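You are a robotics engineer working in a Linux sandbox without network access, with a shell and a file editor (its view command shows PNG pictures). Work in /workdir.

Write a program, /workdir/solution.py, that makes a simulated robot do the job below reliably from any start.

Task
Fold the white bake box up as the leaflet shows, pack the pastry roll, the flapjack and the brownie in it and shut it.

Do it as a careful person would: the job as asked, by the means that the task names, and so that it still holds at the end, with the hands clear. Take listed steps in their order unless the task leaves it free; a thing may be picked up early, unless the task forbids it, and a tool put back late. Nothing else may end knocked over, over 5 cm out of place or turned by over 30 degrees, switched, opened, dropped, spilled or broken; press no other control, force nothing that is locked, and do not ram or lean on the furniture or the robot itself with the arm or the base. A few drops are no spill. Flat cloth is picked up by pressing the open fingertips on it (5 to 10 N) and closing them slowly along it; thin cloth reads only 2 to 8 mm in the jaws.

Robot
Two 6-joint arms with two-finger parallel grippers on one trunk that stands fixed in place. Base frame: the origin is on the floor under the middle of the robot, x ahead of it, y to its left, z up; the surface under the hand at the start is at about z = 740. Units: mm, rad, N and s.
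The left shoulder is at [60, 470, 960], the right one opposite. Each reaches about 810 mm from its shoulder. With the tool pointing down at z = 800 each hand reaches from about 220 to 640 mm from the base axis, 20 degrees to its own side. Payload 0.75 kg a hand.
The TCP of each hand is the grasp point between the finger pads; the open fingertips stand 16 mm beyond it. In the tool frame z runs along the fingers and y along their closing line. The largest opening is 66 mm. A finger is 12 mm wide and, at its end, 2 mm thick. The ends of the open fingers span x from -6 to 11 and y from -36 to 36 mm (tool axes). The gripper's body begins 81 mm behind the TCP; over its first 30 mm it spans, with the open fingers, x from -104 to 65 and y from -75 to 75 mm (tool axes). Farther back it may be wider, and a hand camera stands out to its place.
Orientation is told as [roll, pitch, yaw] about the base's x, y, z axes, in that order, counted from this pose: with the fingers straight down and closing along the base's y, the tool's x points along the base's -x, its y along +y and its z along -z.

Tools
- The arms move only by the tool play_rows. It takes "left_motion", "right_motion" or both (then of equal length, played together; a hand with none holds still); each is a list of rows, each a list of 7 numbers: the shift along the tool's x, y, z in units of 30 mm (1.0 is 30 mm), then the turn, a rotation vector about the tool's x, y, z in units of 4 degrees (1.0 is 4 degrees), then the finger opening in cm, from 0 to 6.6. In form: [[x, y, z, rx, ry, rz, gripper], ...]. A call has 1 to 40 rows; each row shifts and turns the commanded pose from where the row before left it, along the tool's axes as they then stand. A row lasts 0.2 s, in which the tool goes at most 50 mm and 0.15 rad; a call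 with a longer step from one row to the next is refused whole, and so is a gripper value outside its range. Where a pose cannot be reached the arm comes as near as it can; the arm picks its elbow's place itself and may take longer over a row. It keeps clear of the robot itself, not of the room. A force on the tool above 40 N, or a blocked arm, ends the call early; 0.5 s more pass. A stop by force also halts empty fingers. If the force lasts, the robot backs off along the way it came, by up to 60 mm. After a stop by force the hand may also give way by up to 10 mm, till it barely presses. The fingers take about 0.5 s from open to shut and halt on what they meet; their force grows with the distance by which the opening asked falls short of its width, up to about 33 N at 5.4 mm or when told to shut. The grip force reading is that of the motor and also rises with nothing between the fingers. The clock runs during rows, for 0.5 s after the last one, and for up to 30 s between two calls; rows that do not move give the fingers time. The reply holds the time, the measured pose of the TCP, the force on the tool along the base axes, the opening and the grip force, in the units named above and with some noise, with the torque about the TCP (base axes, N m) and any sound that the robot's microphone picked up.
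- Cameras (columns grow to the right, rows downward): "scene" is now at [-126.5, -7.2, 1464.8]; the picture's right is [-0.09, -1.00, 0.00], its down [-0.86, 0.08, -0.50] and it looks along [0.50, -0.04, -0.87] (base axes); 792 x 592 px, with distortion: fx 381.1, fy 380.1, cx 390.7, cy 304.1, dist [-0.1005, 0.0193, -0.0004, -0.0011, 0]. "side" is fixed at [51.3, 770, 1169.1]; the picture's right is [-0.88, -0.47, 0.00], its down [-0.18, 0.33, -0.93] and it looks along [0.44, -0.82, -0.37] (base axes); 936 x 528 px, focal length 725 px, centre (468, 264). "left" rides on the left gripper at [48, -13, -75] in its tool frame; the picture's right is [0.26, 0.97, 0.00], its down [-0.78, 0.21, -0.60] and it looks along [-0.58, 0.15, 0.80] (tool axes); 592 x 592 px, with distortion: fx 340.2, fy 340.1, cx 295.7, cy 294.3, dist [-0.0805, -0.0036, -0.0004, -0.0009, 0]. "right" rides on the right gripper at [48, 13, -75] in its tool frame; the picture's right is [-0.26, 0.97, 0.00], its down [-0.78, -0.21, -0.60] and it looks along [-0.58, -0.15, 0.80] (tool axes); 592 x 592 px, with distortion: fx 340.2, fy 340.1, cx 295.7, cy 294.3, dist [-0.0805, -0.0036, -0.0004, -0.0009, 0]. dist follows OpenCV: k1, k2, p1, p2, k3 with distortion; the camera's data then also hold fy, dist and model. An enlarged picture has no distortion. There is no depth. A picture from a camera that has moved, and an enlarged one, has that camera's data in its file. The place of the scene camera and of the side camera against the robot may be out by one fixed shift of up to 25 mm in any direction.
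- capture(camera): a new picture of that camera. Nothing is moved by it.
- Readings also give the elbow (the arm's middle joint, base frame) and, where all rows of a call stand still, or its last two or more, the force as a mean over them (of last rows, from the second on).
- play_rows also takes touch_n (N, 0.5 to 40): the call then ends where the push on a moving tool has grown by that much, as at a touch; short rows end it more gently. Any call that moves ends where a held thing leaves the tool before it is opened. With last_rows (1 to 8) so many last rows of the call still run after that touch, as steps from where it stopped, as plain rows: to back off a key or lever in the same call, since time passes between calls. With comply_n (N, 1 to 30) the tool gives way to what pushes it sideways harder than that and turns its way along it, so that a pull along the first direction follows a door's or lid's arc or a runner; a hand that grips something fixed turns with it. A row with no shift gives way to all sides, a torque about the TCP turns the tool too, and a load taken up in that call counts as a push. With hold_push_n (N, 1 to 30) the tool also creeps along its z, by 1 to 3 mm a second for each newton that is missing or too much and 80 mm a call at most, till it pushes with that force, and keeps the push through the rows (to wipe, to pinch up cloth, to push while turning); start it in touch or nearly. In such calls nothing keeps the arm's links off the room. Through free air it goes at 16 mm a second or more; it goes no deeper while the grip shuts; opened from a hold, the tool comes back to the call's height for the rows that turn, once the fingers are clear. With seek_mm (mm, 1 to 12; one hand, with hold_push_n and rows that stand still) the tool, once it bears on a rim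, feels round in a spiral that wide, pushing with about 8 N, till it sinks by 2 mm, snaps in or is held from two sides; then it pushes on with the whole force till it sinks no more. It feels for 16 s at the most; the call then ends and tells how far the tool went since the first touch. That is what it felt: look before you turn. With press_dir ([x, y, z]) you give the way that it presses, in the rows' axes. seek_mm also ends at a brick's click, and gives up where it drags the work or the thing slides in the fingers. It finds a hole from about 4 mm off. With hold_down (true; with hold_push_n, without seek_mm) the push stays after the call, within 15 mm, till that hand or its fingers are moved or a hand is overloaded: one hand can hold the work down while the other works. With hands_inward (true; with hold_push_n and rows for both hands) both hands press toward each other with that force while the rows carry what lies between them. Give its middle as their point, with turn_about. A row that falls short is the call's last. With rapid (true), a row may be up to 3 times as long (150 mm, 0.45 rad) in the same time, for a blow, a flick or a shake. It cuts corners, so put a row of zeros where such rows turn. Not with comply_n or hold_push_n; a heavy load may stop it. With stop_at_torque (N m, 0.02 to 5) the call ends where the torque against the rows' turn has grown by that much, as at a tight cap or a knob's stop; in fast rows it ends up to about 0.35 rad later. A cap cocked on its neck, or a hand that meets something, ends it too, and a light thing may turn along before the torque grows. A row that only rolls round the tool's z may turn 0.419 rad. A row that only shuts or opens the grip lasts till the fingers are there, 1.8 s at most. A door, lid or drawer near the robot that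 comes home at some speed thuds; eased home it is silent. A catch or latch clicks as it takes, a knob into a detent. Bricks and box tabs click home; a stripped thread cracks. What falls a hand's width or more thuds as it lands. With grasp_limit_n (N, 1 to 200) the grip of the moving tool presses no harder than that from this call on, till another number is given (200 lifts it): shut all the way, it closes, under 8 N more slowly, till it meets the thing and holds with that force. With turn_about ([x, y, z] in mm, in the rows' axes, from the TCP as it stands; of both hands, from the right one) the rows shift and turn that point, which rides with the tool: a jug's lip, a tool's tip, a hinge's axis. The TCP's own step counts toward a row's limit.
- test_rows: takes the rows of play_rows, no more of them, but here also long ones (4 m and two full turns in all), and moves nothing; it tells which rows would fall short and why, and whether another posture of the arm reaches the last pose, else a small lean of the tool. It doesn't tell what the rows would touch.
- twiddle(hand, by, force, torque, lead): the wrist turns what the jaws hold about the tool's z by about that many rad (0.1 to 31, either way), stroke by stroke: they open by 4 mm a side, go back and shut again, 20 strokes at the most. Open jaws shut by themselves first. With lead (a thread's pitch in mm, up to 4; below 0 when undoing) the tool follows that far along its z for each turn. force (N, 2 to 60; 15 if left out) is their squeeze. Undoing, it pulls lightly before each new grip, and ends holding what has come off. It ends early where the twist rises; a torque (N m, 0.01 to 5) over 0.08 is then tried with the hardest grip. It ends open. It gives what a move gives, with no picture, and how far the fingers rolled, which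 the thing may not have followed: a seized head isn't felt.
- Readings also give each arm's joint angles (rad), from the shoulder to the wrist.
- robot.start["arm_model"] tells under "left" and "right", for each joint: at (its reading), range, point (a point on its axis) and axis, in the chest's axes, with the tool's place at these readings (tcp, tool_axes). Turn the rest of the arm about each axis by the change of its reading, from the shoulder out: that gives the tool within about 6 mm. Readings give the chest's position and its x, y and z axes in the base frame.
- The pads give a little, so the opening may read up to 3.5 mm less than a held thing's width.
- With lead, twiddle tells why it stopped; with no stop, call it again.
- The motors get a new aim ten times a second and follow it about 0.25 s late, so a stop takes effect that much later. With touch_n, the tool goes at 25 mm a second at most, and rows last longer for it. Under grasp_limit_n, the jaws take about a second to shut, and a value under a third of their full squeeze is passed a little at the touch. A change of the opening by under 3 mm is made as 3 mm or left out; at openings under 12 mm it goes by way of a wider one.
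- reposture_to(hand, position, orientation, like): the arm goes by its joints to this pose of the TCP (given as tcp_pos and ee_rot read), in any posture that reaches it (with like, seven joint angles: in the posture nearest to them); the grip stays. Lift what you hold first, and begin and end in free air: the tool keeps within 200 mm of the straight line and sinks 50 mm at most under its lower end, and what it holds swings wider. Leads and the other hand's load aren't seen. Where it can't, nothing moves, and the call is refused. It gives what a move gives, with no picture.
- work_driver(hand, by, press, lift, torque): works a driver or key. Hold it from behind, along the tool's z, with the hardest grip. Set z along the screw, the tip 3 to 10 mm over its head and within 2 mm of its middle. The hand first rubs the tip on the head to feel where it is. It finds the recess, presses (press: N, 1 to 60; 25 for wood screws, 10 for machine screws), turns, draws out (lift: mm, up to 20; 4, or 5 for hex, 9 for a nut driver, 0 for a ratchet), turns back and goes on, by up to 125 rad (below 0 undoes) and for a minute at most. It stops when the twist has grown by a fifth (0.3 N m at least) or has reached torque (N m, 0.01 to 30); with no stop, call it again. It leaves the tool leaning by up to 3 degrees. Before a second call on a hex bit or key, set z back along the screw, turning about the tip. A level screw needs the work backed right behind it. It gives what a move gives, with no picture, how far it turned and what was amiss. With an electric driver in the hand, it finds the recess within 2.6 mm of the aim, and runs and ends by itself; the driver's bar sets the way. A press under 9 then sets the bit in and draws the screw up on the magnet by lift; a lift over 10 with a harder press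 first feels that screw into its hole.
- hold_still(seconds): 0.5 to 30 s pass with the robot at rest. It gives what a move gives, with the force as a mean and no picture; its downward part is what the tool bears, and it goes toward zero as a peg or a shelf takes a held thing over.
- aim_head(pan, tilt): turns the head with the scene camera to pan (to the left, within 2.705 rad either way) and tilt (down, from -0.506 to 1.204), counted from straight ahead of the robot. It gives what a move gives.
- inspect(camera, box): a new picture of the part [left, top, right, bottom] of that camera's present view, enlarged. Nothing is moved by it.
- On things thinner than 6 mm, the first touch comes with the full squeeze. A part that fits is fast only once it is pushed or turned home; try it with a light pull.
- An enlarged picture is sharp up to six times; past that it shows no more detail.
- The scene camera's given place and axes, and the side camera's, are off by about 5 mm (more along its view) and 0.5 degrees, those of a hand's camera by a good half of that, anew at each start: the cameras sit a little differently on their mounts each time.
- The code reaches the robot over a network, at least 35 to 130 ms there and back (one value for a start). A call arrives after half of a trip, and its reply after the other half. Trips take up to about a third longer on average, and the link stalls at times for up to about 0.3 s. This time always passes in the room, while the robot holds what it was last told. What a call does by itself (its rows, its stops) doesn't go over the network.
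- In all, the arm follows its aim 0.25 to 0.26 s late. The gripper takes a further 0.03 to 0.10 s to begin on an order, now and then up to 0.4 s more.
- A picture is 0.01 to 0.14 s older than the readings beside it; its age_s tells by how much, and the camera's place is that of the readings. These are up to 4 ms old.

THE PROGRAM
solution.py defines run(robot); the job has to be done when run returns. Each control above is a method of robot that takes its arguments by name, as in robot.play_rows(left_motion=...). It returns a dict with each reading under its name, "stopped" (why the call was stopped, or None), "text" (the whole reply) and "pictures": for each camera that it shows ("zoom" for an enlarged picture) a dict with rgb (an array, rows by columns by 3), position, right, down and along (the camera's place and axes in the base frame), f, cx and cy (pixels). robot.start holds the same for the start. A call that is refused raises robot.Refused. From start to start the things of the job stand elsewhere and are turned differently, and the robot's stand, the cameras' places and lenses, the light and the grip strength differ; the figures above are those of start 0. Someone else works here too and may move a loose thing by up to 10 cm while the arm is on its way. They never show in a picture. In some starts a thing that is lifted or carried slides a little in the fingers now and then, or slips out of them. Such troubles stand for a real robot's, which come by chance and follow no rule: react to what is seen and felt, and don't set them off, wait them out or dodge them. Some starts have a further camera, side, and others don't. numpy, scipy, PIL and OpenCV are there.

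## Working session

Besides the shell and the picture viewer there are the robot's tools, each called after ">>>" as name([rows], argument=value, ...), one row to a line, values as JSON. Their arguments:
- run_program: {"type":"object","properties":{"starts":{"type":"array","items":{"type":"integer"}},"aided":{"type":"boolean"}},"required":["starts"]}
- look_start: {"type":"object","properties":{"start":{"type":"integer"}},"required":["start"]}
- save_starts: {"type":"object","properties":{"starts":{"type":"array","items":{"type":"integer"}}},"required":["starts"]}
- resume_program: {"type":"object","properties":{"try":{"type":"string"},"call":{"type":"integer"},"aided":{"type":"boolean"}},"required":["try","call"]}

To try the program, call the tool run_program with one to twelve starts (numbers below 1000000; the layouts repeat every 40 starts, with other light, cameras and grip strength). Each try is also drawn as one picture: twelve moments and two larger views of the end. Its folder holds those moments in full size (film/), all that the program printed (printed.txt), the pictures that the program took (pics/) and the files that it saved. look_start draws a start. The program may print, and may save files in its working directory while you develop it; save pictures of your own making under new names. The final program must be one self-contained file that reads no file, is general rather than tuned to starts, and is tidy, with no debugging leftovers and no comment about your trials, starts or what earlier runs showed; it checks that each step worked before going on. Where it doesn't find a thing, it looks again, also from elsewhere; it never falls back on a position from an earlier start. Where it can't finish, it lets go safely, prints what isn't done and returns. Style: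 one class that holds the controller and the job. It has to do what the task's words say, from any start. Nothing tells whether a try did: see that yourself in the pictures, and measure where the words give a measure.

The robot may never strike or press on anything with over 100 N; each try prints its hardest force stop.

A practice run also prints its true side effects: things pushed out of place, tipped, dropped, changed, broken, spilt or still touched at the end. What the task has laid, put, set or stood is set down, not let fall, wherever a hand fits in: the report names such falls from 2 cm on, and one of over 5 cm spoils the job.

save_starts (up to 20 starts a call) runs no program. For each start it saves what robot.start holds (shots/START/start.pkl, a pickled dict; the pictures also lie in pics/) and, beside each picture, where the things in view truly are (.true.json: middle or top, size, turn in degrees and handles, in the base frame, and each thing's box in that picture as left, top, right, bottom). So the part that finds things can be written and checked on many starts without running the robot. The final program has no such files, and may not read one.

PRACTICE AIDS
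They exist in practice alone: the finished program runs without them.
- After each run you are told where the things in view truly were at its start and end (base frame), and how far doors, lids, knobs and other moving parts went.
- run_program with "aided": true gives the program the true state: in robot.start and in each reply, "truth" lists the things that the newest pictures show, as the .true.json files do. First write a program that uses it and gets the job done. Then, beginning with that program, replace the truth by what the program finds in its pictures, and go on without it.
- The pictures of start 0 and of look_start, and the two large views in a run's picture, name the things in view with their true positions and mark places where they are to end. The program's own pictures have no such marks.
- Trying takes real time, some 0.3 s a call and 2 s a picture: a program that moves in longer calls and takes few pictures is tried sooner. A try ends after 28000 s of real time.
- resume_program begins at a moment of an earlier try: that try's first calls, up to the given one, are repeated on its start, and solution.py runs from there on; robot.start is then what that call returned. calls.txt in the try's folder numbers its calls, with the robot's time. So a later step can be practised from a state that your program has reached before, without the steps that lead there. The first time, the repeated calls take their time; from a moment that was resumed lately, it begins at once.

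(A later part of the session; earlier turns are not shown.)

```bash
cd /workdir && cat src/p3.py
```

```text
    # ------------------------------------------------------------ moving the box

    def insist(self, done, act, tries=4, measure=None):
        """Acts until done() holds; after a try that went wrong the hands draw back and the box is measured anew."""
        for _ in range(tries):
            if done():
                return
            try:
                act()
            except self.troubles as trouble:
                print(f'trying again, as {trouble}')
                self.withdraw()
                doubtful = [name for name in HINGES if self.doubt[name] > 5]
                measure() if measure and doubtful else self.survey(*doubtful)
        if not done():
            raise RuntimeError(f'{tries} tries did not do it')

    def misplaced(self, target):
        return np.hypot(*(self.box - target)[:2]) + 2.5 * abs(wrap(self.box[2] - target[2]))

    def draw_near(self):
        """Presses the fingertips on the flat blank and draws it, without turning it, to where it is easy to reach."""
        def target():
            return np.array([408 + max(0, -0.8 * wrap(self.box[2], 180)), FOR_WALLS[1], self.box[2]])

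        def act():
            flip = self.best_flip(lambda f: [self.pose((0, -30, CARD), 90 + f)])
            self.hover(lambda: self.pose((0, -30, CARD), 90 + flip, opening=66), height=60)
            self.land(RIGHT, self.pose((0, -30, CARD), 90 + flip, opening=66), 5)
            self.box = target()
            self.move(RIGHT, self.pose((0, -30, CARD), 90 + flip), speed=60)
            self.survey()

        self.insist(lambda: self.misplaced(target()) < 30, act)

    def place(self, target, tolerance=12):
        self.insist(lambda: self.misplaced(target) < tolerance, lambda: self.carry_box(target), 7)

    def carry_box(self, target):
        """Pinches a side wall that stands, the nearer if both do, and slides the box by it towards the target."""
        wall, sx = ('right side', -1) if self.angle['right side'] > 60 else ('left side', 1)
        turn = wrap(target[2] - self.box[2])
        end = np.array([*(target[:2] if abs(turn) < 80 else self.box[:2]), self.box[2] + np.clip(turn, -80, 80)])

        def pose(flip, box=None):
            box = self.box if box is None else box
            return placed(self.spot(wall, (sx * 121, 0, 0)), box), rz(box[2]) @ tilted(90 + flip), 22

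        flip = self.best_flip(lambda f: [pose(f, box) for box in np.linspace(self.box, end, 4)])
        self.hover(lambda: pose(flip), height=max(85, self.box_height() + 25))
        self.descend(RIGHT, pose(flip))
        self.squeeze(RIGHT, 0, 15)
        if self.opening(RIGHT) < 0.9 or self.lag(RIGHT)[2] > 8:
            raise RuntimeError('the wall is not between the fingers')
        self.move(RIGHT, *[pose(flip, box)[:2] for box in np.linspace(self.box, end, 4)[1:]], speed=80, spin=0.3)
        self.box = end
        self.squeeze(RIGHT, 22)
        self.survey()

    # ------------------------------------------------------------ creasing

    def hinge(self, name):
        """A point of a hinge that lies flat, the way to its panel's free edge, and the distance to that edge."""
        _, at, way, shape = PANELS[name]
        length = 54.8 if name == 'top' else max((np.array(shape) - at) @ way)
        return np.array([*at, CARD]), np.array([*way, 0.]), length

    def crease(self, name, least, rest, station=None):
        """Folds a panel up, with the box at a station, till it stays at no less than the least angle."""
        def over(flip):
            at, way, length = self.hinge(name)
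            return self.stand(at - way * 8, bearing(way), 0, 66, flip)

        def act():
            if station is None:
                self.draw_near()
            else:
                self.place(station, 32 if rounds else 12)
            rounds.append(name)
            at, way, _ = self.hinge(name)
            flip = self.best_flip(lambda f: [self.stand(at - way * 15, bearing(way), roll, 50, f)
                                             for roll in (0, 20, 40)])
            if np.linalg.norm(self.aim(RIGHT) - over(flip)[0]) > 120:
                self.hover(lambda: over(flip), name, height=max(80, self.box_height() + 25))
            if self.angle[name] < (36 if len(rounds) < 4 else 47):
                self.pry(name, flip, len(misses))
            elif self.angle[name] < 66:
                self.bend(name, flip, rest / KEPT_SHARE)
            else:
                self.stroke(name, flip, rest / KEPT_SHARE)
            self.hover(lambda: over(flip), name)
            if self.angle[name] < 6:
                misses.append(name)

        rounds, misses = [], []
        self.insist(lambda: self.angle[name] >= least, act, 12)

    def pry(self, name, flip, misses):
        """One fingertip stands on the card by the hinge; the other pinches the free edge and rolls it up."""
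        at, way, length = self.hinge(name)
        angle = self.angle[name]
        width = min(66, length * cos(angle) + 19)
        gap = min(7.5, (width - length * cos(angle)) / 2)
        foot, inward = at + way * (length * cos(angle) + gap - width), -rz(self.box[2]) @ way
        level = (0.7, 1.5, -0.1, 2.3, -0.9)[misses % 5] - np.degrees(CARD / width)

        def pose(roll, width, opening=None):
            return self.stand(foot, bearing(way), roll, width, flip, opening)

        def load(roll):
            return 3 * inward - (10.5 + 2 * sin(roll) + 5 * (name == 'top')) * EZ

        def holds():
            return angle > 16 or self.last['right_finger_force'] > 2

        self.land(RIGHT, pose(level, width), 8)
        limit = min(self.reach(lambda r: pose(r, 40), range(0, 54, 2)) - 2, 40 if name == 'top' else 20 + 6 * angle)
        self.move(RIGHT, pose(level, width - gap, width - gap - 7), (), (None, None, None, 3 * inward - 9 * EZ),
                  grasp_limit_n=8)
        if holds():
            now, roll = self.opening(RIGHT), 7
            self.expect(name, angle + 8, 15)
            self.move(RIGHT, (*pose(3, now, now - 7), load(0)), pose(roll, now, now - 7),
                      spin=0.1 if angle < 6 else 0.2)
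            while holds() and roll < limit and self.opening(RIGHT) > gap + length * cos(80 - roll):
                now, roll = self.opening(RIGHT), min(roll + 15, limit)
                self.move(RIGHT, (*pose(roll, now - 2, now - 9), load(roll)), spin=0.22)
            if holds():
                self.wait(4)
            now = self.opening(RIGHT)
            self.expect(name, max(angle + 15 * (angle > 16), 0.55 * (angle + 1.2 * roll) - 2), 12)
            self.move(RIGHT, (*pose(roll / 2, now, now - 4), -7 * EZ))
            self.move(RIGHT, (*pose(roll / 2, width), -2 * EZ), speed=15)
        self.squeeze(RIGHT, width)
        self.move(RIGHT, (*pose(0, width), ZERO))

    def bend(self, name, flip, peak):
        """Grips a raised panel by its faces, close to the hinge, and bends it on."""
        at, way, length = self.hinge(name)

        def pose(roll, opening=None):
            return self.stand(at + 13 * (cos(roll) * EZ - sin(roll) * way), bearing(way), roll, 0, flip, opening)

        roll, width = np.clip(self.angle[name] - 60, -17, 0), min(60, length * cos(self.angle[name]) + 16)
        outer = at + way * (length * cos(self.angle[name]) + 9) + 2 * EZ
        self.descend(RIGHT, self.stand(outer - (way * cos(roll) + EZ * sin(roll)) * width, bearing(way), roll, width,
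                                       flip))
        self.doubt[name] = 30
        self.move(RIGHT, pose(roll, 0), (), (), speed=25, grasp_limit_n=24)
        self.wait(1)
        self.move(RIGHT, pose(0))
        if not 0.9 < self.opening(RIGHT) < 18:
            raise RuntimeError('the panel is not between the fingers')
        most = self.reach(pose, range(0, int(min(peak - 89, 55)), 2))
        self.move(RIGHT, pose(min(most, 11)), pose(min(most, 22)), spin=0.35)
        if self.opening(RIGHT) > 6:
            most = min(most, 22)
            self.expect(name, 45, 15)
        else:
            self.move(RIGHT, *[pose(roll) for roll in np.linspace(min(most, 22), most, 4)[1:]], spin=0.35)
            self.expect(name, KEPT_SHARE * (90 + most), 10)
        self.wait(8)
        self.move(RIGHT, pose(most / 2), pose(0))
        self.squeeze(RIGHT, 20 + length * cos(self.angle[name]))

    def stroke(self, name, flip, peak):
        """One fingertip stands on the card inside the hinge; the other sweeps the raised panel over towards it."""
        at, way, length = self.hinge(name)

        def edge(angle):
            return -length * cos(angle) - 1.5 * sin(angle), length * sin(angle) - 1.5 * cos(angle) - 1.5

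        def touching(angle, most):
            """Roll and opening at which the moving finger holds the panel at this angle."""
            x, z = edge(angle)
            far, slope = np.hypot(inside - x, z), bearing((inside - x, z))
            roll = most if angle > 120 else min(most, slope - np.degrees(np.arcsin(min(14 / far, 1))))
            if angle < roll + 85:
                return roll, far * (cos(slope - roll) - 0.095 * sin(slope - roll))
            return roll, (inside * sin(angle) + 1.5 + 1.5 * cos(angle)) / sin(angle - roll)

        def pose(roll, width, opening=None):
            return self.stand(at - way * inside, bearing(way), roll, min(width, 66), flip, opening)

        start = self.angle[name]
        x, z = edge(start)
        inside = min(length - 4, np.sqrt(63.5 ** 2 - z * z) + x)
        roll, width = touching(start, min(38, start - 52))
        self.land(RIGHT, pose(roll, width + 6), 8)
        most, inward = self.reach(lambda r: pose(r, 25), range(int(roll), 40, 2)) - 1, -rz(self.box[2]) @ way
        slant = np.tan(np.radians(most + 5))
        peak = min(peak, max(a for a in range(90, 170) if edge(a)[0] < inside + edge(a)[1] * slant))
        self.expect(name, KEPT_SHARE * peak, 15)
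        for angle in (*np.arange(start + 12, peak - 8, 20), peak):
            roll, width = touching(angle, min(most, angle - 52))
            self.move(RIGHT, (*pose(roll, width, width - 1), 2 * inward - 9 * EZ), spin=0.25, speed=20,
                      grasp_limit_n=200)
            if self.lag(RIGHT)[2] > 9:
                raise RuntimeError('the finger is caught on the edge')
        self.wait(8)
        roll, width = touching(max(start, KEPT_SHARE * peak), most)
        tip, tool, grip = pose(roll, width + 7)
        self.move(RIGHT, (None, None, None, ZERO), (tip + 5 * EZ, tool, grip), speed=25)

    # ------------------------------------------------------------ the walls

    def fold_other_side(self):
        name = min(SIDES, key=self.angle.get)
        self.crease(name, 77, 88, FOR_WALLS + (25 * EX if name == 'right side' else ZERO))

    def pin(self, point, lean=33):
        """The left hand holds the card down with its shut fingertips."""
        pose = self.leaning(LEFT, point, lean)
        self.travel(LEFT, pose, 78)
        self.land(LEFT, pose, 9, grasp_limit_n=10)

    def fold_ear(self, name, sx, sy):
        """Grips an ear from above, leaning clear of the left hand that holds the blank, and swings it far in."""
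        wall = PANELS[name][0]

        def pose(angle, flip, upright=None, opening=None):
            point = self.spot(name, (sx * 125.5, sy * 106.7, 0), {name: angle, wall: upright or self.angle[wall]})
            to_hinge = sy * (sx * angle - 90)
            return self.pose(point, to_hinge + flip, 20 * (sy > 0), to_hinge, opening)

        if not self.load[LEFT].any():
            self.place(FOR_WALLS)
            self.pin((-sx * 72, 160, CARD))
        start, peak = self.angle[name], 148 - 5 * sy
        flip = self.best_flip(lambda f: [pose(a, f) for a in np.linspace(start, peak, 6)])
        self.hover(lambda: pose(start, flip, opening=24))
        self.descend(RIGHT, pose(start, flip))
        self.doubt[name] = 40
        self.squeeze(RIGHT, 0, 5)
        if self.opening(RIGHT) < 0.9 or self.lag(RIGHT)[2] > 8:
            raise RuntimeError('the ear is not between the fingers')
        self.move(RIGHT, *[pose(a, flip, 92) for a in np.linspace(start, peak, 11)[1:]])
        self.wait(8)
        self.move(RIGHT, *[pose(a, flip, 90) for a in np.linspace(peak, 0.6 * peak, 5)[1:]])
        self.squeeze(RIGHT, 16)
        self.expect(name, KEPT_SHARE * peak, 8)
        self.rise(RIGHT, 80)
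        self.look(name, hand=RIGHT)

    def fold_ears(self, side, sx):
        for name, sy in ((f'{side} front ear', 1), (f'{side} back ear', -1)):
            self.insist(lambda: self.angle[name] > 60, lambda: self.fold_ear(name, sx, sy))
        self.park(LEFT)

    def raise_front(self):
        """The right hand holds the base while the left slides a finger under the inner wall and lifts the front."""
        def anchor(flip):
            return self.stand((0, -15, CARD), 90, 30, 0, flip)

        def pose(y, z, width=46):
            tool = rz(self.box[2]) @ ry(-10) @ rx(-np.interp(y, (70, 110), (48, 38))) @ DOWN
            return self.world((-15, y, z)) - tool[:, 1] * width / 2, tool, width

        if self.angle['front'] < 10:
            self.crease('top', 12, 20, FOR_WALLS)
        self.place(FOR_WALLS, 20)
        flip = self.best_flip(lambda f: [anchor(f)])
        self.hover(lambda: anchor(flip), height=max(80, self.box_height() + 20))
        self.land(RIGHT, anchor(flip), 11)
        _, y, z = self.spot('inner', (0, 180, -1.5))
        low = max(3.5, z - 24)
        under = y - 0.78 * (z - low)
        reach, turn = np.hypot(under - 74, low), bearing((under - 74, low))
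        path = [(74 + min(r, reach) * cos(a), min(r, reach) * sin(a))
                for r, a in ((95, 11), (87, 23), (77, 42), (73, 60), (72, 78), (72, 96)) if a > turn + 4]
        self.travel(LEFT, pose(y + 9, low, 60), 90)
        self.move(LEFT, pose(y + 9, low + 8, 60), grasp_limit_n=200)
        self.settle(LEFT)
        self.expect('front', 52, 15)
        self.expect('top', self.angle['top'] + 8, 8)
        self.move(LEFT, pose(y + 7, low, 60), pose(under, low, 60), *[pose(*point) for point in path], speed=35)
        self.wait(8)
        self.move(LEFT, pose(95, 68), pose(118, 52), pose(149, 92), speed=60)
        self.rise(LEFT, 140)
        self.survey('front')

    def fold_over(self):
        """The right hand holds the back down while the left folds the inner wall over the ears, into the box.

        One fingertip keeps the front wall nearly upright from outside while the other does the folding; that one sets
        the upper crease first, by pressing close to it. Then both hold the wall shut, with its tabs over their slots.
        """
        def anchor(flip):
            return self.pose((0, -100, CARD), 90 + flip, 25, -90, 56)

        def pose(inside, roll, width):
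            tool = rz(self.box[2]) @ ry(0.5 * roll - 25) @ rx(-roll) @ DOWN
            return self.world(inside) + tool[:, 1] * width / 2, tool, width

        def folding(force, top, inner, along, roll, gap=0):
            inside = self.spot('inner', (-38, 131.9 + along, -2.7), {'front': 90, 'top': top, 'inner': inner})
< truncated lines 297-365 >
... if self.clicked:
            for name in HINGES:
                if name in ('front', 'top', 'inner') or self.angle[name] > 50:
                    self.expect(name, 90, 1.5)
        else:
            self.survey()
            self.choose([dict(front=90, top=80, inner=100)] + [
                dict(front=front, top=top, inner=inner) for front in (50, 60, 70)
                for top, inner in ((20, 0), (40, 5), (55, 15), (58, 50), (46, 65), (25, 70))])
        self.survey()

    def seat_front(self):
        """Presses the middle of the locked wall's top, so that the tabs go right home. False if it is missed."""
        def ridge(flip, y=69.5):
            return self.pose((0, y, 54), 90 + flip, opening=0)

        flip = self.best_flip(lambda f: [ridge(f)])
        self.hover(lambda: ridge(flip))
        return any(self.bear_down(ridge(flip, y), (11, 14, 16), lambda: False) for y in (69.5, 75, 64))

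    def fold_front(self):
        self.insist(lambda: self.clicked, self.lock_front, 6, self.measure_front)
        self.measure_front()
        seated = []
        self.insist(lambda: any(seated), lambda: seated.append(self.seat_front()))

    def raise_back(self):
        """The left hand holds the base while the right takes the far wing and swings back wall and lid up."""
        def pose(back, flip, opening=None):
            point = self.spot('left wing', (108.8, -195, 0), {'back': back})
            return self.pose(point, 90 + flip, back - 40, 90, opening)

        self.place(FOR_PACKING)
        start = self.angle['back']
        flip = self.best_flip(lambda f: [pose(back, f) for back in (start, 40, 74)])
        self.pin((-30, 5, CARD), 32)
        self.look()
        tip, tool, _ = pose(start, flip)
        self.travel(RIGHT, (tip - 80 * tool[:, 2], tool, 30), 90)
        self.move(RIGHT, (tip - 60 * tool[:, 2],), (tip,), speed=70)
        self.squeeze(RIGHT, 0, 10)
        if self.opening(RIGHT) < 0.9:
            raise RuntimeError('the wing is not between the fingers')
        self.expect('back', 34, 15)
        self.move(RIGHT, *[pose(back, flip) for back in np.linspace(start, 74, 11)], speed=60)
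        self.wait(8)
        self.move(RIGHT, *[pose(back, flip) for back in np.linspace(74, 38, 5)], speed=60)
        self.squeeze(RIGHT, 26)
        tip, tool, _ = pose(38, flip)
        self.move(RIGHT, (tip - 90 * tool[:, 2],))
        self.survey('back')

    # ------------------------------------------------------------ packing

    def grasp(self, name):
        """The best pose for the left hand at a bake, and its lean: along the bake, askew only for reach."""
        x, y, yaw = self.bakes[name]
        options = []
        for turn, lean, tilt, skew in itertools.product(range(0, 360, 90 if name == 'brownie' else 180), (30, 38, 45),
                                                        (0, -6, 6, -12, 12), (0, -10, 10, -20, 20)):
            tool = rz(yaw + turn + skew) @ rx(tilt) @ ry(-lean) @ DOWN
            centre = np.array([x, y, TABLE + 4 + BAKES[name][2] / 2])
            tip = centre + tool[:, 2] * (BAKES[name][2] / 2 - 9 - abs(tilt) / 5) / cos(lean)
            body, q = tip + HAND_CORNERS @ tool.T, self.solve(LEFT, tip, tool)
            if q is not None and np.linalg.norm(body[-1] - SHOULDER[LEFT]) < 594:
                over_deck = (body[:, 0] < 210) & (body[:, 2] < 875)
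                cost = lean / 4 + abs(tilt) + 1.5 * abs(skew) + 100 * over_deck.any() + 20 * (abs(q[5]) > 2.6)
                cost += 6 * unit(tool[:2, 2]) @ unit((SHOULDER[LEFT] - tip)[:2]) + 15 * (body[:4, 1].min() < 0)
                options.append((cost, turn, lean, tilt, skew))
        if not options:
            raise RuntimeError(f'the {name} is out of reach')
        _, turn, lean, tilt, skew = min(options)

        def pose(place, tilt=0, lean=lean):
            tool = rz(place[2]) @ rx(tilt) @ ry(-lean) @ DOWN
            centre = np.array([*place[:2], TABLE + 4 + BAKES[name][2] / 2])
            return centre + tool[:, 2] * (BAKES[name][2] / 2 - 9 - abs(tilt) / 5) / cos(lean), tool

        return pose, turn + skew, tilt

    def put(self, name):
        """Takes a bake, with a soft grip, and sets it down in its lane of the box."""
        self.park(RIGHT)
        pose, turn, tilt = self.grasp(name)
        in_box = np.abs(self.local(placed(ZERO, self.bakes[name]))[:2]).max() < 85
        tip, tool = pose(self.bakes[name] + (0, 0, turn), tilt)
        back = -unit(tool[:, 2] * (1, 1, 0))
        self.travel(LEFT, (tip + 25 * back, tool, min(66, BAKES[name][1] + (12 if in_box else 22))), 85)
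        self.move(LEFT, (tip + 25 * back + (60 if in_box else 42) * EZ,))
        self.settle(LEFT)
        place, mark, _ = fit_bake(self.colour_view(LEFT), name, self.bakes[name], 3)
        if mark < 1.3 and not in_box:
            known = self.bakes[name]
            self.find_bakes(name)
            if np.abs(self.bakes[name] - known)[:2].max() > 5:
                return
            self.travel(LEFT, (tip, tool, min(66, BAKES[name][1] + 22)), 85)
        elif not in_box:
            tip = tip + np.clip(place - self.bakes[name], -9, 9) * (0.5, 0.5, 0)
        self.move(LEFT, (tip + 30 * EZ,), (tip,), speed=40)
        self.squeeze(LEFT, 0, 5)
        width = self.opening(LEFT)
        if width < 15:
            self.squeeze(LEFT, 60)
            return self.find_bakes(name)
        self.carrying = True
        self.move(LEFT, (tip + 40 * EZ,), speed=50)
        tip, tool = pose((*self.world((BAKES[name][5], -6, 0))[:2], self.box[2] - 90))
        self.rise(LEFT, 82)
        self.swing(LEFT, tip + 70 * EZ, tool)
        self.move(LEFT, (tip + 32 * EZ,), speed=50)
        self.settle(LEFT)
        if self.opening(LEFT) < 15:
            raise RuntimeError('it has slipped out of the fingers')
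        self.move(LEFT, (tip,), speed=25)
        self.carrying = False
        self.squeeze(LEFT, self.opening(LEFT) + 9)
        self.move(LEFT, (tip + 75 * EZ,), speed=50)

    def spread(self):
        """Opens the fingers between the two long bakes, to make room for the brownie."""
        tip, tool, _ = self.pose((0, -10, 12), -90, 30, 90)
        self.travel(LEFT, (tip, tool, 0), 82)
        self.move(LEFT, (tip + 25 * EZ,), speed=60)
        self.settle(LEFT)
        self.move(LEFT, (tip,), speed=30)
        self.move(LEFT, *[(None, None, opening) for opening in range(4, 57, 4)], grasp_limit_n=6)
        self.move(LEFT, (None, None, 44), (tip + 70 * EZ,), speed=60)

    def packed(self, name, neatly=True):
        """Whether a bake is seen to lie in the box, clear of the lid's wings and flap, and neatly in its lane."""
        self.find_bakes(name)
        x, y, _ = self.local(placed(ZERO, self.bakes[name]))
        lane, askew = BAKES[name][5], abs(wrap(self.bakes[name][2] - self.box[2] - 90, 180))
        inside = abs(x) < 72 and -36 < y < 24
        if not neatly or name == 'brownie':
            return inside and (not neatly or abs(x) < 20)
        return inside and x * np.sign(lane) > 30 and (askew < 10 or abs(x) > 48)

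    def pack(self, name):
        def act():
            self.place(FOR_PACKING, 25)
            if name == 'brownie' and not self.packed(name, False):
                self.spread()
            self.put(name)
            self.survey()

        self.insist(lambda: self.packed(name), act, 6)

    # ------------------------------------------------------------ shutting

    def press(self, pose, force):
        self.move(RIGHT, (*pose, -force * EZ), speed=35)
        if self.lag(RIGHT)[2] > 10:
            raise RuntimeError('the lid does not give way')

    def sweep_lid(self, flip):
        """The right hand swings back wall and lid over, while the left keeps the box from sliding.

        A lid that is creased already is pushed close to its hinge, or its wings would come down on the ears.
        """
        def sweep(back, lid, along, lean, width=0, off=2.5):
            finger = self.spot('lid', (0, -125 - along, -off), {'back': back, 'lid': max(lid, self.angle['lid'])})
            return self.stand(finger - width * np.array([0, cos(lean), sin(lean)]), 90, lean, width, flip)

        back, lid, ahead = self.angle['back'], self.angle['lid'], rz(self.box[2]) @ EY
        if lid < 25:
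            lean = min(70, 150 - back - lid)
            path = [(back, 0, 122, lean), (70, 0, 114, min(lean, 62)), (90, 0, 110, min(lean, 58)), (90, 12, 106, 56),
                    (90, 25, 102, 54), (90, 36, 96, 50), (90, 48, 90, 45), (90, 48, 46, 32)]
        else:
            path = [(back, lid, 16, 48), (max(back, 70), lid + 4, 28, 40), (90, lid + 4, 43, 32), (90, 48, 43, 32)]
        stop, tool, _ = self.pose((0, 77, 40), -90, 48, 90)
        self.travel(LEFT, (stop + 25 * ahead, tool, 40), 90)
        self.move(LEFT, (stop + 12 * ahead,), (stop,), speed=50, grasp_limit_n=200)
        self.settle(LEFT)
        tip, tool, _ = sweep(*path[0], 0, 22)
        self.swing(RIGHT, tip - 60 * ahead + 40 * EZ, tool, 0)
        self.move(RIGHT, (tip,), grasp_limit_n=200)
        self.settle(RIGHT)
        self.doubt.update(dict.fromkeys(('back', 'lid', 'flap'), 25))
        for step in (*path, (90, 48, 43, 32, 65)):
            self.press(sweep(*step), 0)
        self.press(self.stand((0, -90, 40), 90, 42, 64, flip), 0)

    def tuck_flap(self, flip):
        """The right hand backs the rear wall while the left, astride the flap's hinge, takes the flap into the box."""
        def backing(lid):
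            roll = 90 - lid + np.degrees(np.arcsin((1.5 - 1.5 * cos(lid) + 14.5 * sin(lid)) / 62))
            return self.stand((0, -75.5, 38), 90, roll, 62, flip)

        def astride(lid, flap, along=26, off=1.5):
            point = self.spot('flap', (0, -263.2 - along, -off), {'back': 89, 'lid': lid, 'flap': flap})
            tool = rz(self.box[2]) @ rx(35 - lid) @ DOWN
            return self.world(point) - tool[:, 1] * 16.5, tool, 33

        flap, ahead = self.angle['flap'], rz(self.box[2]) @ EY
        self.press(backing(max(50, min(self.angle['lid'], 58))), 0)
        self.press(backing(58), 2)
        lid = np.clip(56.5 - 1.2 * self.lag(RIGHT)[2], 52, 63)
        tip, tool, grip = astride(lid, flap, 31, 16)
        self.move(LEFT, (self.aim(LEFT) + 30 * ahead,), (tip + 70 * ahead + 10 * EZ, tool, grip), (tip,))
        self.settle(LEFT)
        self.move(LEFT, *[astride(lid, *step) for step in np.linspace((flap, 31), (110, 26), 5)], speed=30)
        self.move(LEFT, *[astride(angle, 110) for angle in np.linspace(lid, 77, 4)[1:]], speed=30)
        for angle in (68, 78):
            self.press(backing(angle), 4)
        tip, tool, _ = astride(77, 110)
        self.move(LEFT, (tip - 20 * tool[:, 2], None, 36), (tip - 50 * tool[:, 2],), speed=50)
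        self.press(backing(86), 4)

    def leave_lid(self, flip):
        """Both hands back away before they rise, so that a lid which springs up again cannot hook on them."""
        tip, tool = self.tip_pose(LEFT, self.goal[LEFT])
        self.move(LEFT, (tip - 60 * tool[:, 2],), speed=60)
        x, y, z = self.local(self.aim(RIGHT))
        if abs(x) < 60:
            self.move(RIGHT, (self.world((x, y - 6, z + 10)), None, None, ZERO), speed=20)
            self.move(RIGHT, *[self.pose((0, behind, height), flip, lean, -90)
                               for behind, height, lean in ((-170, 95, 40), (-270, 110, 55)) if behind < y], speed=70)

    def shut_lid(self):
        flip = self.best_flip(lambda f: [self.stand((0, y, z), 90, lean, 0, f)
                                         for y, z, lean in ((-220, 90, 68), (-78, 162, 58), (-50, 50, 15))])
        try:
            self.sweep_lid(flip)
            self.tuck_flap(flip)
        finally:
            self.leave_lid(flip)
        self.measure_lid()

    def measure_lid(self):
        self.choose([dict(back=88, lid=lid, flap=88) for lid in (92, 86, 80, 74)]
                    + [dict(back=back, lid=lid, flap=55) for back in range(34, 67, 8) for lid in range(0, 57, 8)])
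        self.survey('lid', *['flap'] * int(self.angle['back'] < 75))

    def press_lid(self):
        """Presses the tucked lid down level with the rim."""
        flip = self.best_flip(lambda f: [self.pose((0, 50, 54), 90 + f)])
        self.hover(lambda: self.pose((0, 50, 54), 90 + flip, opening=50), height=self.box_height() + 40)
        tip, tool, grip = self.pose((0, 50, 54), 90 + flip, opening=50)
        self.descend(RIGHT, (tip + 25 * EZ, tool, grip))
        self.settle(RIGHT)
        self.move(RIGHT, (tip, None, None, -1 * EZ), speed=20)
        self.wait(10)
        self.expect('lid', 92, 8)
        self.survey('lid')

    def shut(self):
        def raised():
            return 180 - self.angle['back'] - self.angle['lid']

        def act():
            if raised() > 17:
                self.place(FOR_PACKING, 25)
                self.shut_lid()
            else:
                self.press_lid()

        self.insist(lambda: raised() < 2.5, act, 6, self.measure_lid)

    # ------------------------------------------------------------ the job

    def steps(self):
        return [
            ('find the flat box', self.find_blank),
            ('measure the right arm', lambda: self.calibrate(RIGHT)),
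            ('draw the box near', self.draw_near),
            ('fold up the nearer side', lambda: self.crease(SIDES[int(cos(self.box[2]) < 0)], 77, 88)),
            ('turn the box square', lambda: self.place(FOR_WALLS)),
            ('measure both arms', lambda: self.calibrate(RIGHT, LEFT)),
            ('fold up the other side', self.fold_other_side),
            ('fold in the right ears', lambda: self.fold_ears('right', -1)),
            ('fold in the left ears', lambda: self.fold_ears('left', 1)),
            ('raise the front wall', lambda: self.insist(lambda: self.angle['front'] > 38, self.raise_front)),
            ('lock the front wall', self.fold_front),
            ('fold the right wing', lambda: self.crease('right wing', 88, 94, FOR_NEAR_WING)),
            ('fold the left wing', lambda: self.crease('left wing', 88, 94, FOR_FAR_WING)),
            ('fold the flap', lambda: self.crease('flap', 50, 58, FOR_FLAP)),
            ('raise the back wall', lambda: self.insist(lambda: self.angle['back'] > 24, self.raise_back)),
            *[(f'pack the {name}', lambda name=name: self.pack(name)) for name in BAKES],
            ('shut the lid', self.shut),
        ]

    def work(self):
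        steps = self.steps()
        try:
            while steps:
                steps[0][1]()
                print(f'done: {steps.pop(0)[0]}')
        except self.troubles as trouble:
            print(f'stopped, as {trouble}; not done: {", ".join(name for name, _ in steps)}')
            try:
                self.withdraw()
            except self.troubles as trouble:
                print(f'the hands could not be drawn back: {trouble}')


def run(robot):
    BakeBoxJob(robot).work()
```

```bash
cd /workdir && cat src/p2.py
```

```text
class BakeBoxJob:
    """The controller of both arms and the job. A step that fails raises RuntimeError."""

    def __init__(self, robot):
        self.robot, self.last = robot, robot.start
        self.troubles = (RuntimeError, robot.Refused)
        self.offset = {h: np.zeros(6) for h in HANDS}
        self.cam_error = {camera: np.zeros(6) for camera in (*HANDS, 'scene')}
        self.tints, self.scene = {}, None
        self.slide = {h: np.zeros(6) for h in HANDS}
        self.bias = {h: np.zeros((2, 6)) for h in HANDS}
        self.load = {h: ZERO for h in HANDS}
        self.grip = {h: 66. for h in HANDS}
        self.sent = {h: self.read_joints(h) for h in HANDS}
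        self.goal = dict(self.sent)
        self.box = np.array(FOR_WALLS, float)
        self.angle = dict.fromkeys(HINGES, 0.)
        self.doubt = dict.fromkeys(HINGES, 0.)
        self.bakes = {}
        self.carrying = self.clicked = False

    # ------------------------------------------------------------ arms

    def call(self, name, **args):
        reply = getattr(self.robot, name)(**args)
        self.last = {**self.last, **reply}
        self.clicked |= bool(re.search('heard.*click', reply.get('text', '')))
        return reply

    def wait(self, seconds):
        self.call('hold_still', seconds=seconds)

    def opening(self, hand):
        return self.last[hand + '_opening']

    def read_joints(self, hand):
        coarse = np.delete(np.array(self.last[hand + '_joint angles'], float), 2)
        tool = Rotation.from_euler('xyz', self.last[hand + '_ee_rot']).as_matrix() @ DOWN
        fine = ik(hand, np.array(self.last[hand + '_tcp_pos'], float), tool, coarse)
        return coarse if fine is None or np.abs(fine - coarse).max() > 0.006 else (fine + coarse) / 2

    def tip_pose(self, hand, q):
        """The true middle of the fingertips and the tool's axes at these joint readings."""
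        p, tool = fk(hand, q + self.offset[hand])
        return p + tool @ TIP, tool

    def aim(self, hand):
        return self.tip_pose(hand, self.goal[hand])[0]

    def lag(self, hand):
        """How far the fingertips are from where they should be."""
        return self.tip_pose(hand, self.read_joints(hand))[0] - self.aim(hand)

    def solve(self, hand, tip, tool, near=None):
        """The joint readings for a pose, with the tool leant off the wrist's singular line; None out of reach."""
        for _ in range(25):
            q = ik(hand, tip - tool @ TIP, tool, None if near is None else near + self.offset[hand])
            if q is None:
                return None
            q = q - self.offset[hand]
            if abs(q[4]) > 0.15:
                break
            tool = rotmat(np.copysign(0.01, q[4]) * chain(hand, q + self.offset[hand])[3][4]) @ tool
        return q if (q > Q_MIN + 0.01).all() and (q < Q_MAX - 0.01).all() else None

    def drive(self, hand, q, load):
        """The joint command under which the soft arm comes to q, against its friction and pushing with the load."""
        g, slide = gravity(hand, q), self.slide[hand]
        sag = np.array([0, 3.0, 4.0, 15, 0, 0]) * g
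        friction = np.array([3.5, 17 + 0.7 * abs(g[1]), 10, 3.5, 4.5, 4.5])
        learnt = (self.bias[hand][0] * (1 - slide) + self.bias[hand][1] * (1 + slide)) / 2
        p, tool, points, axes = chain(hand, q)
        push = np.cross(axes, p + tool @ TIP - points) @ load / 1000 / STIFFNESS
        return np.clip(q + (slide * friction - sag) / 1000 + learnt + push, Q_MIN, Q_MAX)

    def rows(self, hand, q, grip, load):
        """The rows that take the commanded pose on to these joint angles, opening and push."""
        self.slide[hand] = np.clip(self.slide[hand] + (q - self.goal[hand]) / 0.002, -1, 1)
        command = self.drive(hand, q, load)
        (p0, t0), (p1, t1) = fk(hand, self.sent[hand]), fk(hand, command)
        twist = rotvec(t0.T @ t1)
        count = int(max(np.linalg.norm(p1 - p0) / 48, np.linalg.norm(twist) / 0.145)) + 1
        self.goal[hand], self.sent[hand], self.grip[hand], self.load[hand] = q, command, grip, load
        return [[*map(float, (t0 @ rotmat(twist * k / count)).T @ (p1 - p0) / count / 30),
                 *map(float, np.degrees(twist) / count / 4), float(np.clip(grip / 10, 0, 6.6))] for k in range(count)]

    def play(self, hand, steps, **options):
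        """Plays steps (joint angles, opening, push), going on where a call ends early for a harmless reason."""
        shortfalls = 0
        while steps:
            rows, owners = [], []
            for index, step in enumerate(steps):
                rows += self.rows(hand, *step)
                owners += [index] * (len(rows) - len(owners))
                if len(rows) > 34:
                    break
            reply, done = self.call('play_rows', **{hand + '_motion': rows}, **options), owners[-1] + 1
            stopped, short = reply['stopped'], re.search(r'out of reach.*?row (\d+)', reply['text'])
            if stopped or short:
                self.resync(hand)
            if short:
                done, shortfalls = owners[min(int(short.group(1)), len(owners)) - 1] + 1, shortfalls + 1
                if shortfalls > 5:
                    raise RuntimeError(f'the {hand} arm cannot follow')
            if stopped:
                other = HANDS[hand == LEFT]
                kept = self.goal[other], self.grip[other], self.load[other]
                self.resync(other)
                if self.carrying or 'left the tool' not in stopped:
                    raise RuntimeError(stopped)
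                self.call('play_rows', **{other + '_motion': self.rows(other, *kept)})
                row = re.search(r'row (\d+)', stopped)
                done = owners[min(int(row.group(1)), len(owners)) - 1] + 1 if row else done
                self.call('play_rows', **{hand + '_motion': self.rows(hand, *steps[done - 1])})
            steps = steps[done:]

    def resync(self, hand):
        """Makes the commanded pose the measured one, so that it is known again."""
        q = self.read_joints(hand)
        p, tool = fk(hand, q)
        try:
            self.call('reposture_to', hand=hand, position=p.tolist(),
                      orientation=Rotation.from_matrix(tool @ DOWN).as_euler('xyz').tolist())
        except self.robot.Refused:
            pass
        self.sent[hand], self.goal[hand] = q, np.clip(self.read_joints(hand), Q_MIN + 0.02, Q_MAX - 0.02)
        self.slide[hand], self.load[hand] = np.zeros(6), ZERO

    def move(self, hand, *points, speed=100, spin=0.45, **options):
        """Goes straight through points (tip, tool, opening, push); what is None or left out stays as it is."""
        q, steps = self.goal[hand], []
        old = (*self.tip_pose(hand, q), self.grip[hand], self.load[hand])
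        for point in points:
            new = [last if x is None else x for x, last in zip((*point, None, None, None, None), old)]
            twist = rotvec(new[1] @ old[1].T)
            count = int(np.ceil(max(np.linalg.norm(new[0] - old[0]) / speed, np.linalg.norm(twist) / spin,
                                    np.linalg.norm(new[3] - old[3]) / 15, 0.1) / 0.2))
            for u in np.arange(1, count + 1) / count:
                tip, _, grip, load = (a + u * (b - a) for a, b in zip(old, new))
                q = self.solve(hand, tip, rotmat(u * twist) @ old[1], q)
                if q is None:
                    raise RuntimeError(f'the {hand} hand cannot reach {np.round(new[0])}')
                steps.append((q, grip, load))
            old = new
        self.play(hand, steps, **options)

    def swing(self, hand, tip, tool, grip=None):
        """Goes by the joints through free air, with no part of the hand sinking under the lower end of the way."""
        start, end = self.goal[hand], self.solve(hand, tip, tool)
        if end is None:
            raise RuntimeError(f'the {hand} hand cannot reach {np.round(tip)}')

        def lowest(q):
            p, axes = self.tip_pose(hand, q)
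            return p[2] + (HAND_CORNERS @ axes[2]).min()

        change, floor, steps = np.abs(end - start), min(lowest(start), lowest(end)), []
        count = int(max(change @ [700, 650, 500, 200, 220, 0] / 26, change.sum() / 0.1, 1)) + 1
        for q in np.linspace(start, end, count + 1)[1:]:
            q = q - EY[[0, 1, 0, 0, 0, 0]] * max(floor - lowest(q), 0) / 400
            steps.append((q, self.grip[hand] if grip is None else grip, ZERO))
        self.play(hand, steps)

    def settle(self, hand):
        """In free air: takes out what friction and sag have left between the aim and the readings."""
        for _ in range(3):
            error, slide = self.goal[hand] - self.read_joints(hand), self.slide[hand]
            wrong = np.flatnonzero(np.abs(error) * [550, 500, 350, 200, 220, 60] > 1.2)
            if not len(wrong):
                return
            for j in wrong:
                if abs(slide[j]) > 0.9:
                    way = int(slide[j] > 0)
                    self.bias[hand][way, j] = np.clip(self.bias[hand][way, j] + 0.5 * error[j], -0.012, 0.012)
                slide[j] = np.sign(error[j])
            self.move(hand, (), ())

    def push(self, hand, force):
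        self.move(hand, (None, None, None, -force * EZ))

    def squeeze(self, hand, opening, force=200):
        self.move(hand, (None, None, opening), (), grasp_limit_n=force)

    def rise(self, hand, height):
        """Stops pushing and takes the fingertips up to this height over the table, drawing in where it must."""
        tip, tool = self.tip_pose(hand, self.goal[hand])
        if tip[2] < TABLE + height - 1 or self.load[hand].any():
            tip[2] = max(tip[2], TABLE + height)
            while np.linalg.norm(tip - 216 * tool[:, 2] - SHOULDER[hand]) > 602:
                tip = tip + 3 * unit(SHOULDER[hand] - tip)
            self.move(hand, (None, None, None, ZERO), (tip,), speed=120)

    def travel(self, hand, pose, height):
        """Goes, no lower than this height, to stand over a pose (tip, tool, opening)."""
        self.rise(hand, height)
        self.swing(hand, np.r_[pose[0][:2], max(TABLE + height, pose[0][2] + 15)], *pose[1:3])

    def descend(self, hand, pose):
        """Goes level to stand over a pose, then straight down to it."""
        self.move(hand, (np.r_[pose[0][:2], self.aim(hand)[2]], *pose[1:]), pose, speed=70)

    def land(self, hand, pose, force, **options):
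        """Comes down on a surface from above and presses on it."""
        tip, tool, grip = pose
        self.descend(hand, (tip + 8 * EZ, tool, grip))
        self.settle(hand)
        self.move(hand, (tip,), (None, None, None, -force * EZ), speed=20, **options)

    def park(self, hand):
        if np.linalg.norm(self.aim(hand) - REST[hand]) > 40:
            self.rise(hand, min(self.box_height() + 25, 230 if hand == RIGHT else 110))
            self.swing(hand, REST[hand], DOWN, 66)
            self.resync(hand)

    def withdraw(self):
        """Lets go of whatever is held, a bake only once it is low, and takes both hands out of the way."""
        carrying, self.carrying = self.carrying, False
        for hand in HANDS:
            self.resync(hand)
            if hand == LEFT and carrying and self.opening(hand) > 15:
                low = np.r_[self.aim(hand)[:2], min(self.aim(hand)[2], TABLE + 14)]
                try:
                    self.move(hand, (low,), speed=25, touch_n=8)
                except self.troubles:
                    pass
            self.squeeze(hand, min(66, self.opening(hand) + (10 if hand == LEFT else 28)))
        try:
            self.park(RIGHT)
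        except self.troubles:
            pass
        self.park(LEFT)
        self.park(RIGHT)

    def best_flip(self, poses):
        """Which way round (0 or 180) the right hand goes through poses(flip) with the least roll of its wrist."""
        def roll(flip):
            q, most = None, 0
            for tip, tool, *_ in poses(flip):
                q = self.solve(RIGHT, tip, tool, q)
                if q is None:
                    break
                most = max(most, abs(q[5]))
            return most + 10 * (q is None)
        return min((0, 180), key=roll)

    def reach(self, pose, rolls):
        """The last of these rolls up to which the right hand follows pose(roll) smoothly."""
        q, best = self.goal[RIGHT], rolls[0]
        for roll in rolls:
            new = self.solve(RIGHT, *pose(roll)[:2], q)
            if new is None or new[1] > 1.05 or (roll > rolls[0] and np.abs(new - q).max() > 0.25):
                break
            best, q = roll, new
        return best

    # ------------------------------------------------------------ the box's frame

    def state(self, angles=()):
        return np.r_[self.box, list({**self.angle, **dict(angles)}.values())]

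    def world(self, point):
        return placed(point, self.box)

    def local(self, point):
        return (point - self.world(ZERO)) @ rz(self.box[2])

    def spot(self, panel, point, angles=()):
        """Where a point of the flat blank (z from the card's middle, inward) lies in the box's frame."""
        spins, shifts = frames(self.state(angles))
        return self.local(spins[INDEX[panel]] @ point + shifts[INDEX[panel]])

    def box_height(self):
        return np.vstack(panel_corners(self.state()))[:, 2].max() - TABLE

    def pose(self, point, spin, lean=0, way=0, opening=None):
        return self.world(point), rz(self.box[2]) @ tilted(spin, lean, way), opening

    def leaning(self, hand, point, lean, opening=0):
        """A pose at a point of the box with the wrist leant towards the shoulder, for reach."""
        tip = self.world(point)
        way = bearing(SHOULDER[hand] - tip)
        return tip, tilted(way + 180, lean, way), opening

    def stand(self, foot, way, roll, width, flip, opening=None):
        """A pose with one fingertip at the foot and the other that far off towards 'way', raised by the roll."""
        across = rz(way) @ [cos(roll), 0, sin(roll)]
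        return self.pose(foot + across * width / 2, way - 90 + flip, roll, way + 180,
                         width if opening is None else opening)

    def expect(self, name, angle, doubt):
        self.angle[name], self.doubt[name] = angle, doubt

    # ------------------------------------------------------------ seeing

    def view(self, camera, around=None, size=None):
        """A picture and its camera's true pose; of the scene camera also enlarged, around a point."""
        if around is None:
            pic = dict(self.call('capture', camera=camera)['pictures'][camera])
            self.scene = pic if camera == 'scene' else self.scene
        else:
            eye, axes = self.cam_pose(self.scene)
            middle, shape = project(self.scene, around, eye, axes), np.array(self.scene['rgb'].shape[1::-1])
            half = size * self.scene['f'] / np.linalg.norm(around - eye) * shape / shape[0]
            corner = np.clip(middle - half, 0, shape - 2 * half)
            box = np.r_[corner, corner + 2 * half].astype(int).tolist()
            pic = dict(self.call('inspect', camera=camera, box=box)['pictures']['zoom'])
        pic['camera'] = camera
        if camera in HANDS:
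            (eye, axes), (at, turned) = told_pose(pic), mount(camera)
            tool, read = rotmat(rotvec(axes @ turned.T)), self.read_joints(camera)
            q = ik(camera, eye - tool @ at, tool, read)
            pic['q'] = q if q is not None and np.abs(q - read).max() < 0.02 else read
            pic['opening'] = self.opening(camera)
        return prepare(pic), self.cam_pose(pic)

    def cam_pose(self, pic):
        camera = pic['camera']
        error = self.cam_error[camera]
        if camera == 'scene':
            eye, axes = told_pose(pic)
            return eye + error[:3], rotmat(error[3:]) @ axes
        (p, tool), (at, turned) = fk(camera, pic['q'] + self.offset[camera]), mount(camera, error)
        return p + tool @ at, tool @ turned

    def box_view(self):
        corners = np.vstack(panel_corners(self.state()))
        middle = (corners.min(0) + corners.max(0)) / 2
        return self.view('scene', middle, np.linalg.norm(corners - middle, axis=1).max() + 35)

    def fit(self, views, state, slack):
        """The state that suits the views, the views with their cameras eased to it, and the share of edges seen."""
        state, views = fit_box(views, state, np.r_[slack, slack, slack / 2.3, list(self.doubt.values())])
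        marks = edge_marks(views[0], state)
        return state, views, (marks > 0.5).sum() / max(len(marks), 70)

    def locate(self, view, yaws):
        """Searches the whole table for the box."""
        fits = [self.fit([view], np.r_[place, self.state()[3:]], 8)
                for place in search_box(view, self.state(), yaws)[:3]]
        return max(fits, key=lambda fit: fit[2], default=(self.state(), [view], 0))

    def look(self, *hinges, hand=None):
        """Measures the box, searching widely for the angles of these hinges. False if it isn't made out."""
        views = [self.box_view()]
        state, _, share = self.fit(views, self.state(), 10)
        if share < 0.7:
            other, _, other_share = self.locate(views[0], self.box[2] + np.arange(-40, 41, 4))
            state, share = (other, other_share) if other_share > share else (state, share)
        if share < 0.5:
            return False
        if hand:
            views.append(self.view(hand))
        state, views, _ = self.fit(views, state, 3)
        for name in hinges:
            k, group = 2 + INDEX[name], {name}
            for other in HINGES:
                group |= {other} if PANELS[other][0] in group else set()

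            def merit(angle):
                tried = np.r_[state[:k], angle, state[k + 1:]]
                seen = sum((edge_marks(view, tried, group) - 0.4).sum() for view in views)
                return seen - 0.5 * ((angle - self.angle[name]) / max(self.doubt[name], 8)) ** 2

            state[k] = max(np.arange(0, 111, 2.), key=merit)
        self.doubt.update(dict.fromkeys(hinges, 3.))
        state = self.fit(views, state, 2)[0] if hinges else state
        self.box, self.angle = np.r_[state[:2], wrap(state[2])], dict(zip(HINGES, state[3:]))
        return True

    def survey(self, *hinges):
        """Measures the box with both hands out of the way, searching the whole scene if need be."""
        for hand in HANDS:
            self.park(hand)
        for _ in range(3):
            if self.look(*hinges):
                return
            self.box = self.locate(self.view('scene'), np.arange(0, 360, 5))[0][:3]
        raise RuntimeError('the box is not to be made out')

    def choose(self, guesses):
        """Takes on the guess at some hinges' angles that best suits a picture of the box."""
        for hand in HANDS:
            self.park(hand)
        view = self.box_view()
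        self.doubt.update(dict.fromkeys(guesses[0], 3.))
        fits = [self.fit([view], self.state(guess), 8) for guess in guesses]
        state = max(fits, key=lambda fit: (edge_marks(fit[1][0], fit[0]) - 0.5).sum())[0]
        self.angle.update({name: state[2 + INDEX[name]] for name in guesses[0]})

    def hover(self, pose, *hinges, height=80):
        """Brings the right hand over pose() and measures the box from there."""
        for _ in range(3):
            before = pose()[0]
            self.travel(RIGHT, pose(), height)
            if not self.look(*hinges, hand=RIGHT):
                self.park(RIGHT)
                if not self.look(*hinges):
                    raise RuntimeError('the box is not to be made out')
            if np.linalg.norm(pose()[0] - before) < 30:
                return
        raise RuntimeError('the box keeps moving')

    def colour_view(self, camera, *zoom):
        """A view with each pixel's tint against the card's, and with where no black arm or finger hides it."""
        pic, cam = self.view(camera, *zoom)
        card, wood = self.tints[camera]
        rgb = cv2.GaussianBlur(pic['smooth'], (0, 0), 1)
        pic['tints'] = ((tints(rgb) - card) * WOOD.sum() / (wood - card).sum()).astype(np.float32)
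        black = (rgb[..., 0] < 0.28 * np.percentile(rgb[..., 0], 95)) & (pic['tints'][..., 0] < 0.2)
        pic['unhidden'] = 1 - (black & (pic['clear'] < 0.5)).astype(np.float32)
        return pic, cam

    def find_bakes(self, wanted):
        self.park(LEFT)
        for zoom in ((np.array([450, 90, TABLE]), 400), (np.array([430, -100, TABLE]), 450), ()):
            self.bakes = search_bakes(self.colour_view('scene', *zoom))
            if wanted in self.bakes:
                return
        raise RuntimeError(f'the {wanted} is not to be seen')

    def find_blank(self):
        for hand in HANDS:
            self.resync(hand)
            self.park(hand)
        for pan, tilt in ((-0.1, 0.9), (-0.4, 0.9), (0.25, 0.9), (-0.1, 0.7)):
            self.call('aim_head', pan=pan, tilt=tilt)
            self.box = self.locate(self.view('scene'), np.arange(0, 360, 5))[0][:3]
            view = self.box_view()
            self.box = self.fit([view], self.state(), 8)[0][:3]
            match = match_outline(*view, self.state())
            if match:
                self.box[2] = wrap(self.box[2])
                return self.adjust([match], {})
        raise RuntimeError('the flat box is not to be seen')

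    def calibrate(self, *hands):
        """Finds the arms' joint offsets and the cameras' true mounts from views of the flat blank."""
        for _ in range(3):
            start, matches, fingers = self.box.copy(), [match_outline(*self.box_view(), self.state())], {}
            for hand in hands:
                middle, pics = self.world((0, -60, 0)), []
                for x, y, z, *turn in VIEWS[hand]:
                    tip, tool = middle + (x, y, z), tilted(*turn)
                    if self.solve(hand, tip, tool) is not None:
                        self.swing(hand, tip, tool, 66)
                        self.settle(hand)
                        view = self.view(hand)
                        pics.append(view[0])
                        matches.append(match_outline(*view, self.state()))
                fingers[hand] = match_fingers(hand, pics) if pics else None
                self.park(hand)
            self.survey()
            matches = [m for m in matches if m]
            cameras = [m['pic']['camera'] for m in matches]
            unmoved = self.misplaced(start) < 6
            if unmoved and 'scene' in cameras and all(cameras.count(hand) >= 3 for hand in hands):
                self.adjust(matches, fingers)
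                for camera in set(cameras):
                    self.tints[camera] = np.median([m['tints'] for m in matches if m['pic']['camera'] == camera], 0)
                return
        raise RuntimeError('the cameras do not make out the flat box')

    def adjust(self, matches, fingers):
        """Takes on the joint offsets, camera mounts and place of the blank that explain all matches together."""
        spread = np.r_[[0.015, 0.015, 0.015, 0.05, 0.03, 0.05] * 2, ([3.] * 3 + [0.004] * 3) * 2,
                       [15.] * 3, [0.01] * 3, 100, 100, 60]
        prior = np.r_[np.zeros(30), self.box]
        start = np.concatenate([*self.offset.values(), *self.cam_error.values(), self.box])

        def misfit(match, places, cam):
            return ((project(match['pic'], places, *cam) - match['found']) * match['normal']).sum(1)

        def residuals(y):
            *parts, self.box = np.split(y * spread + prior, range(6, 31, 6))
            self.offset, self.cam_error = dict(zip(HANDS, parts)), dict(zip(self.cam_error, parts[2:]))
            return np.concatenate([misfit(m, self.world(m['points']), self.cam_pose(m['pic'])) / 2 for m in matches]
                                  + [misfit(m, m['points'], mount(hand, self.cam_error[hand]))
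                                     for hand, m in fingers.items()] + [y])

        residuals(least_squares(residuals, (start - prior) / spread, loss='soft_l1', f_scale=1.5, max_nfev=30).x)
```

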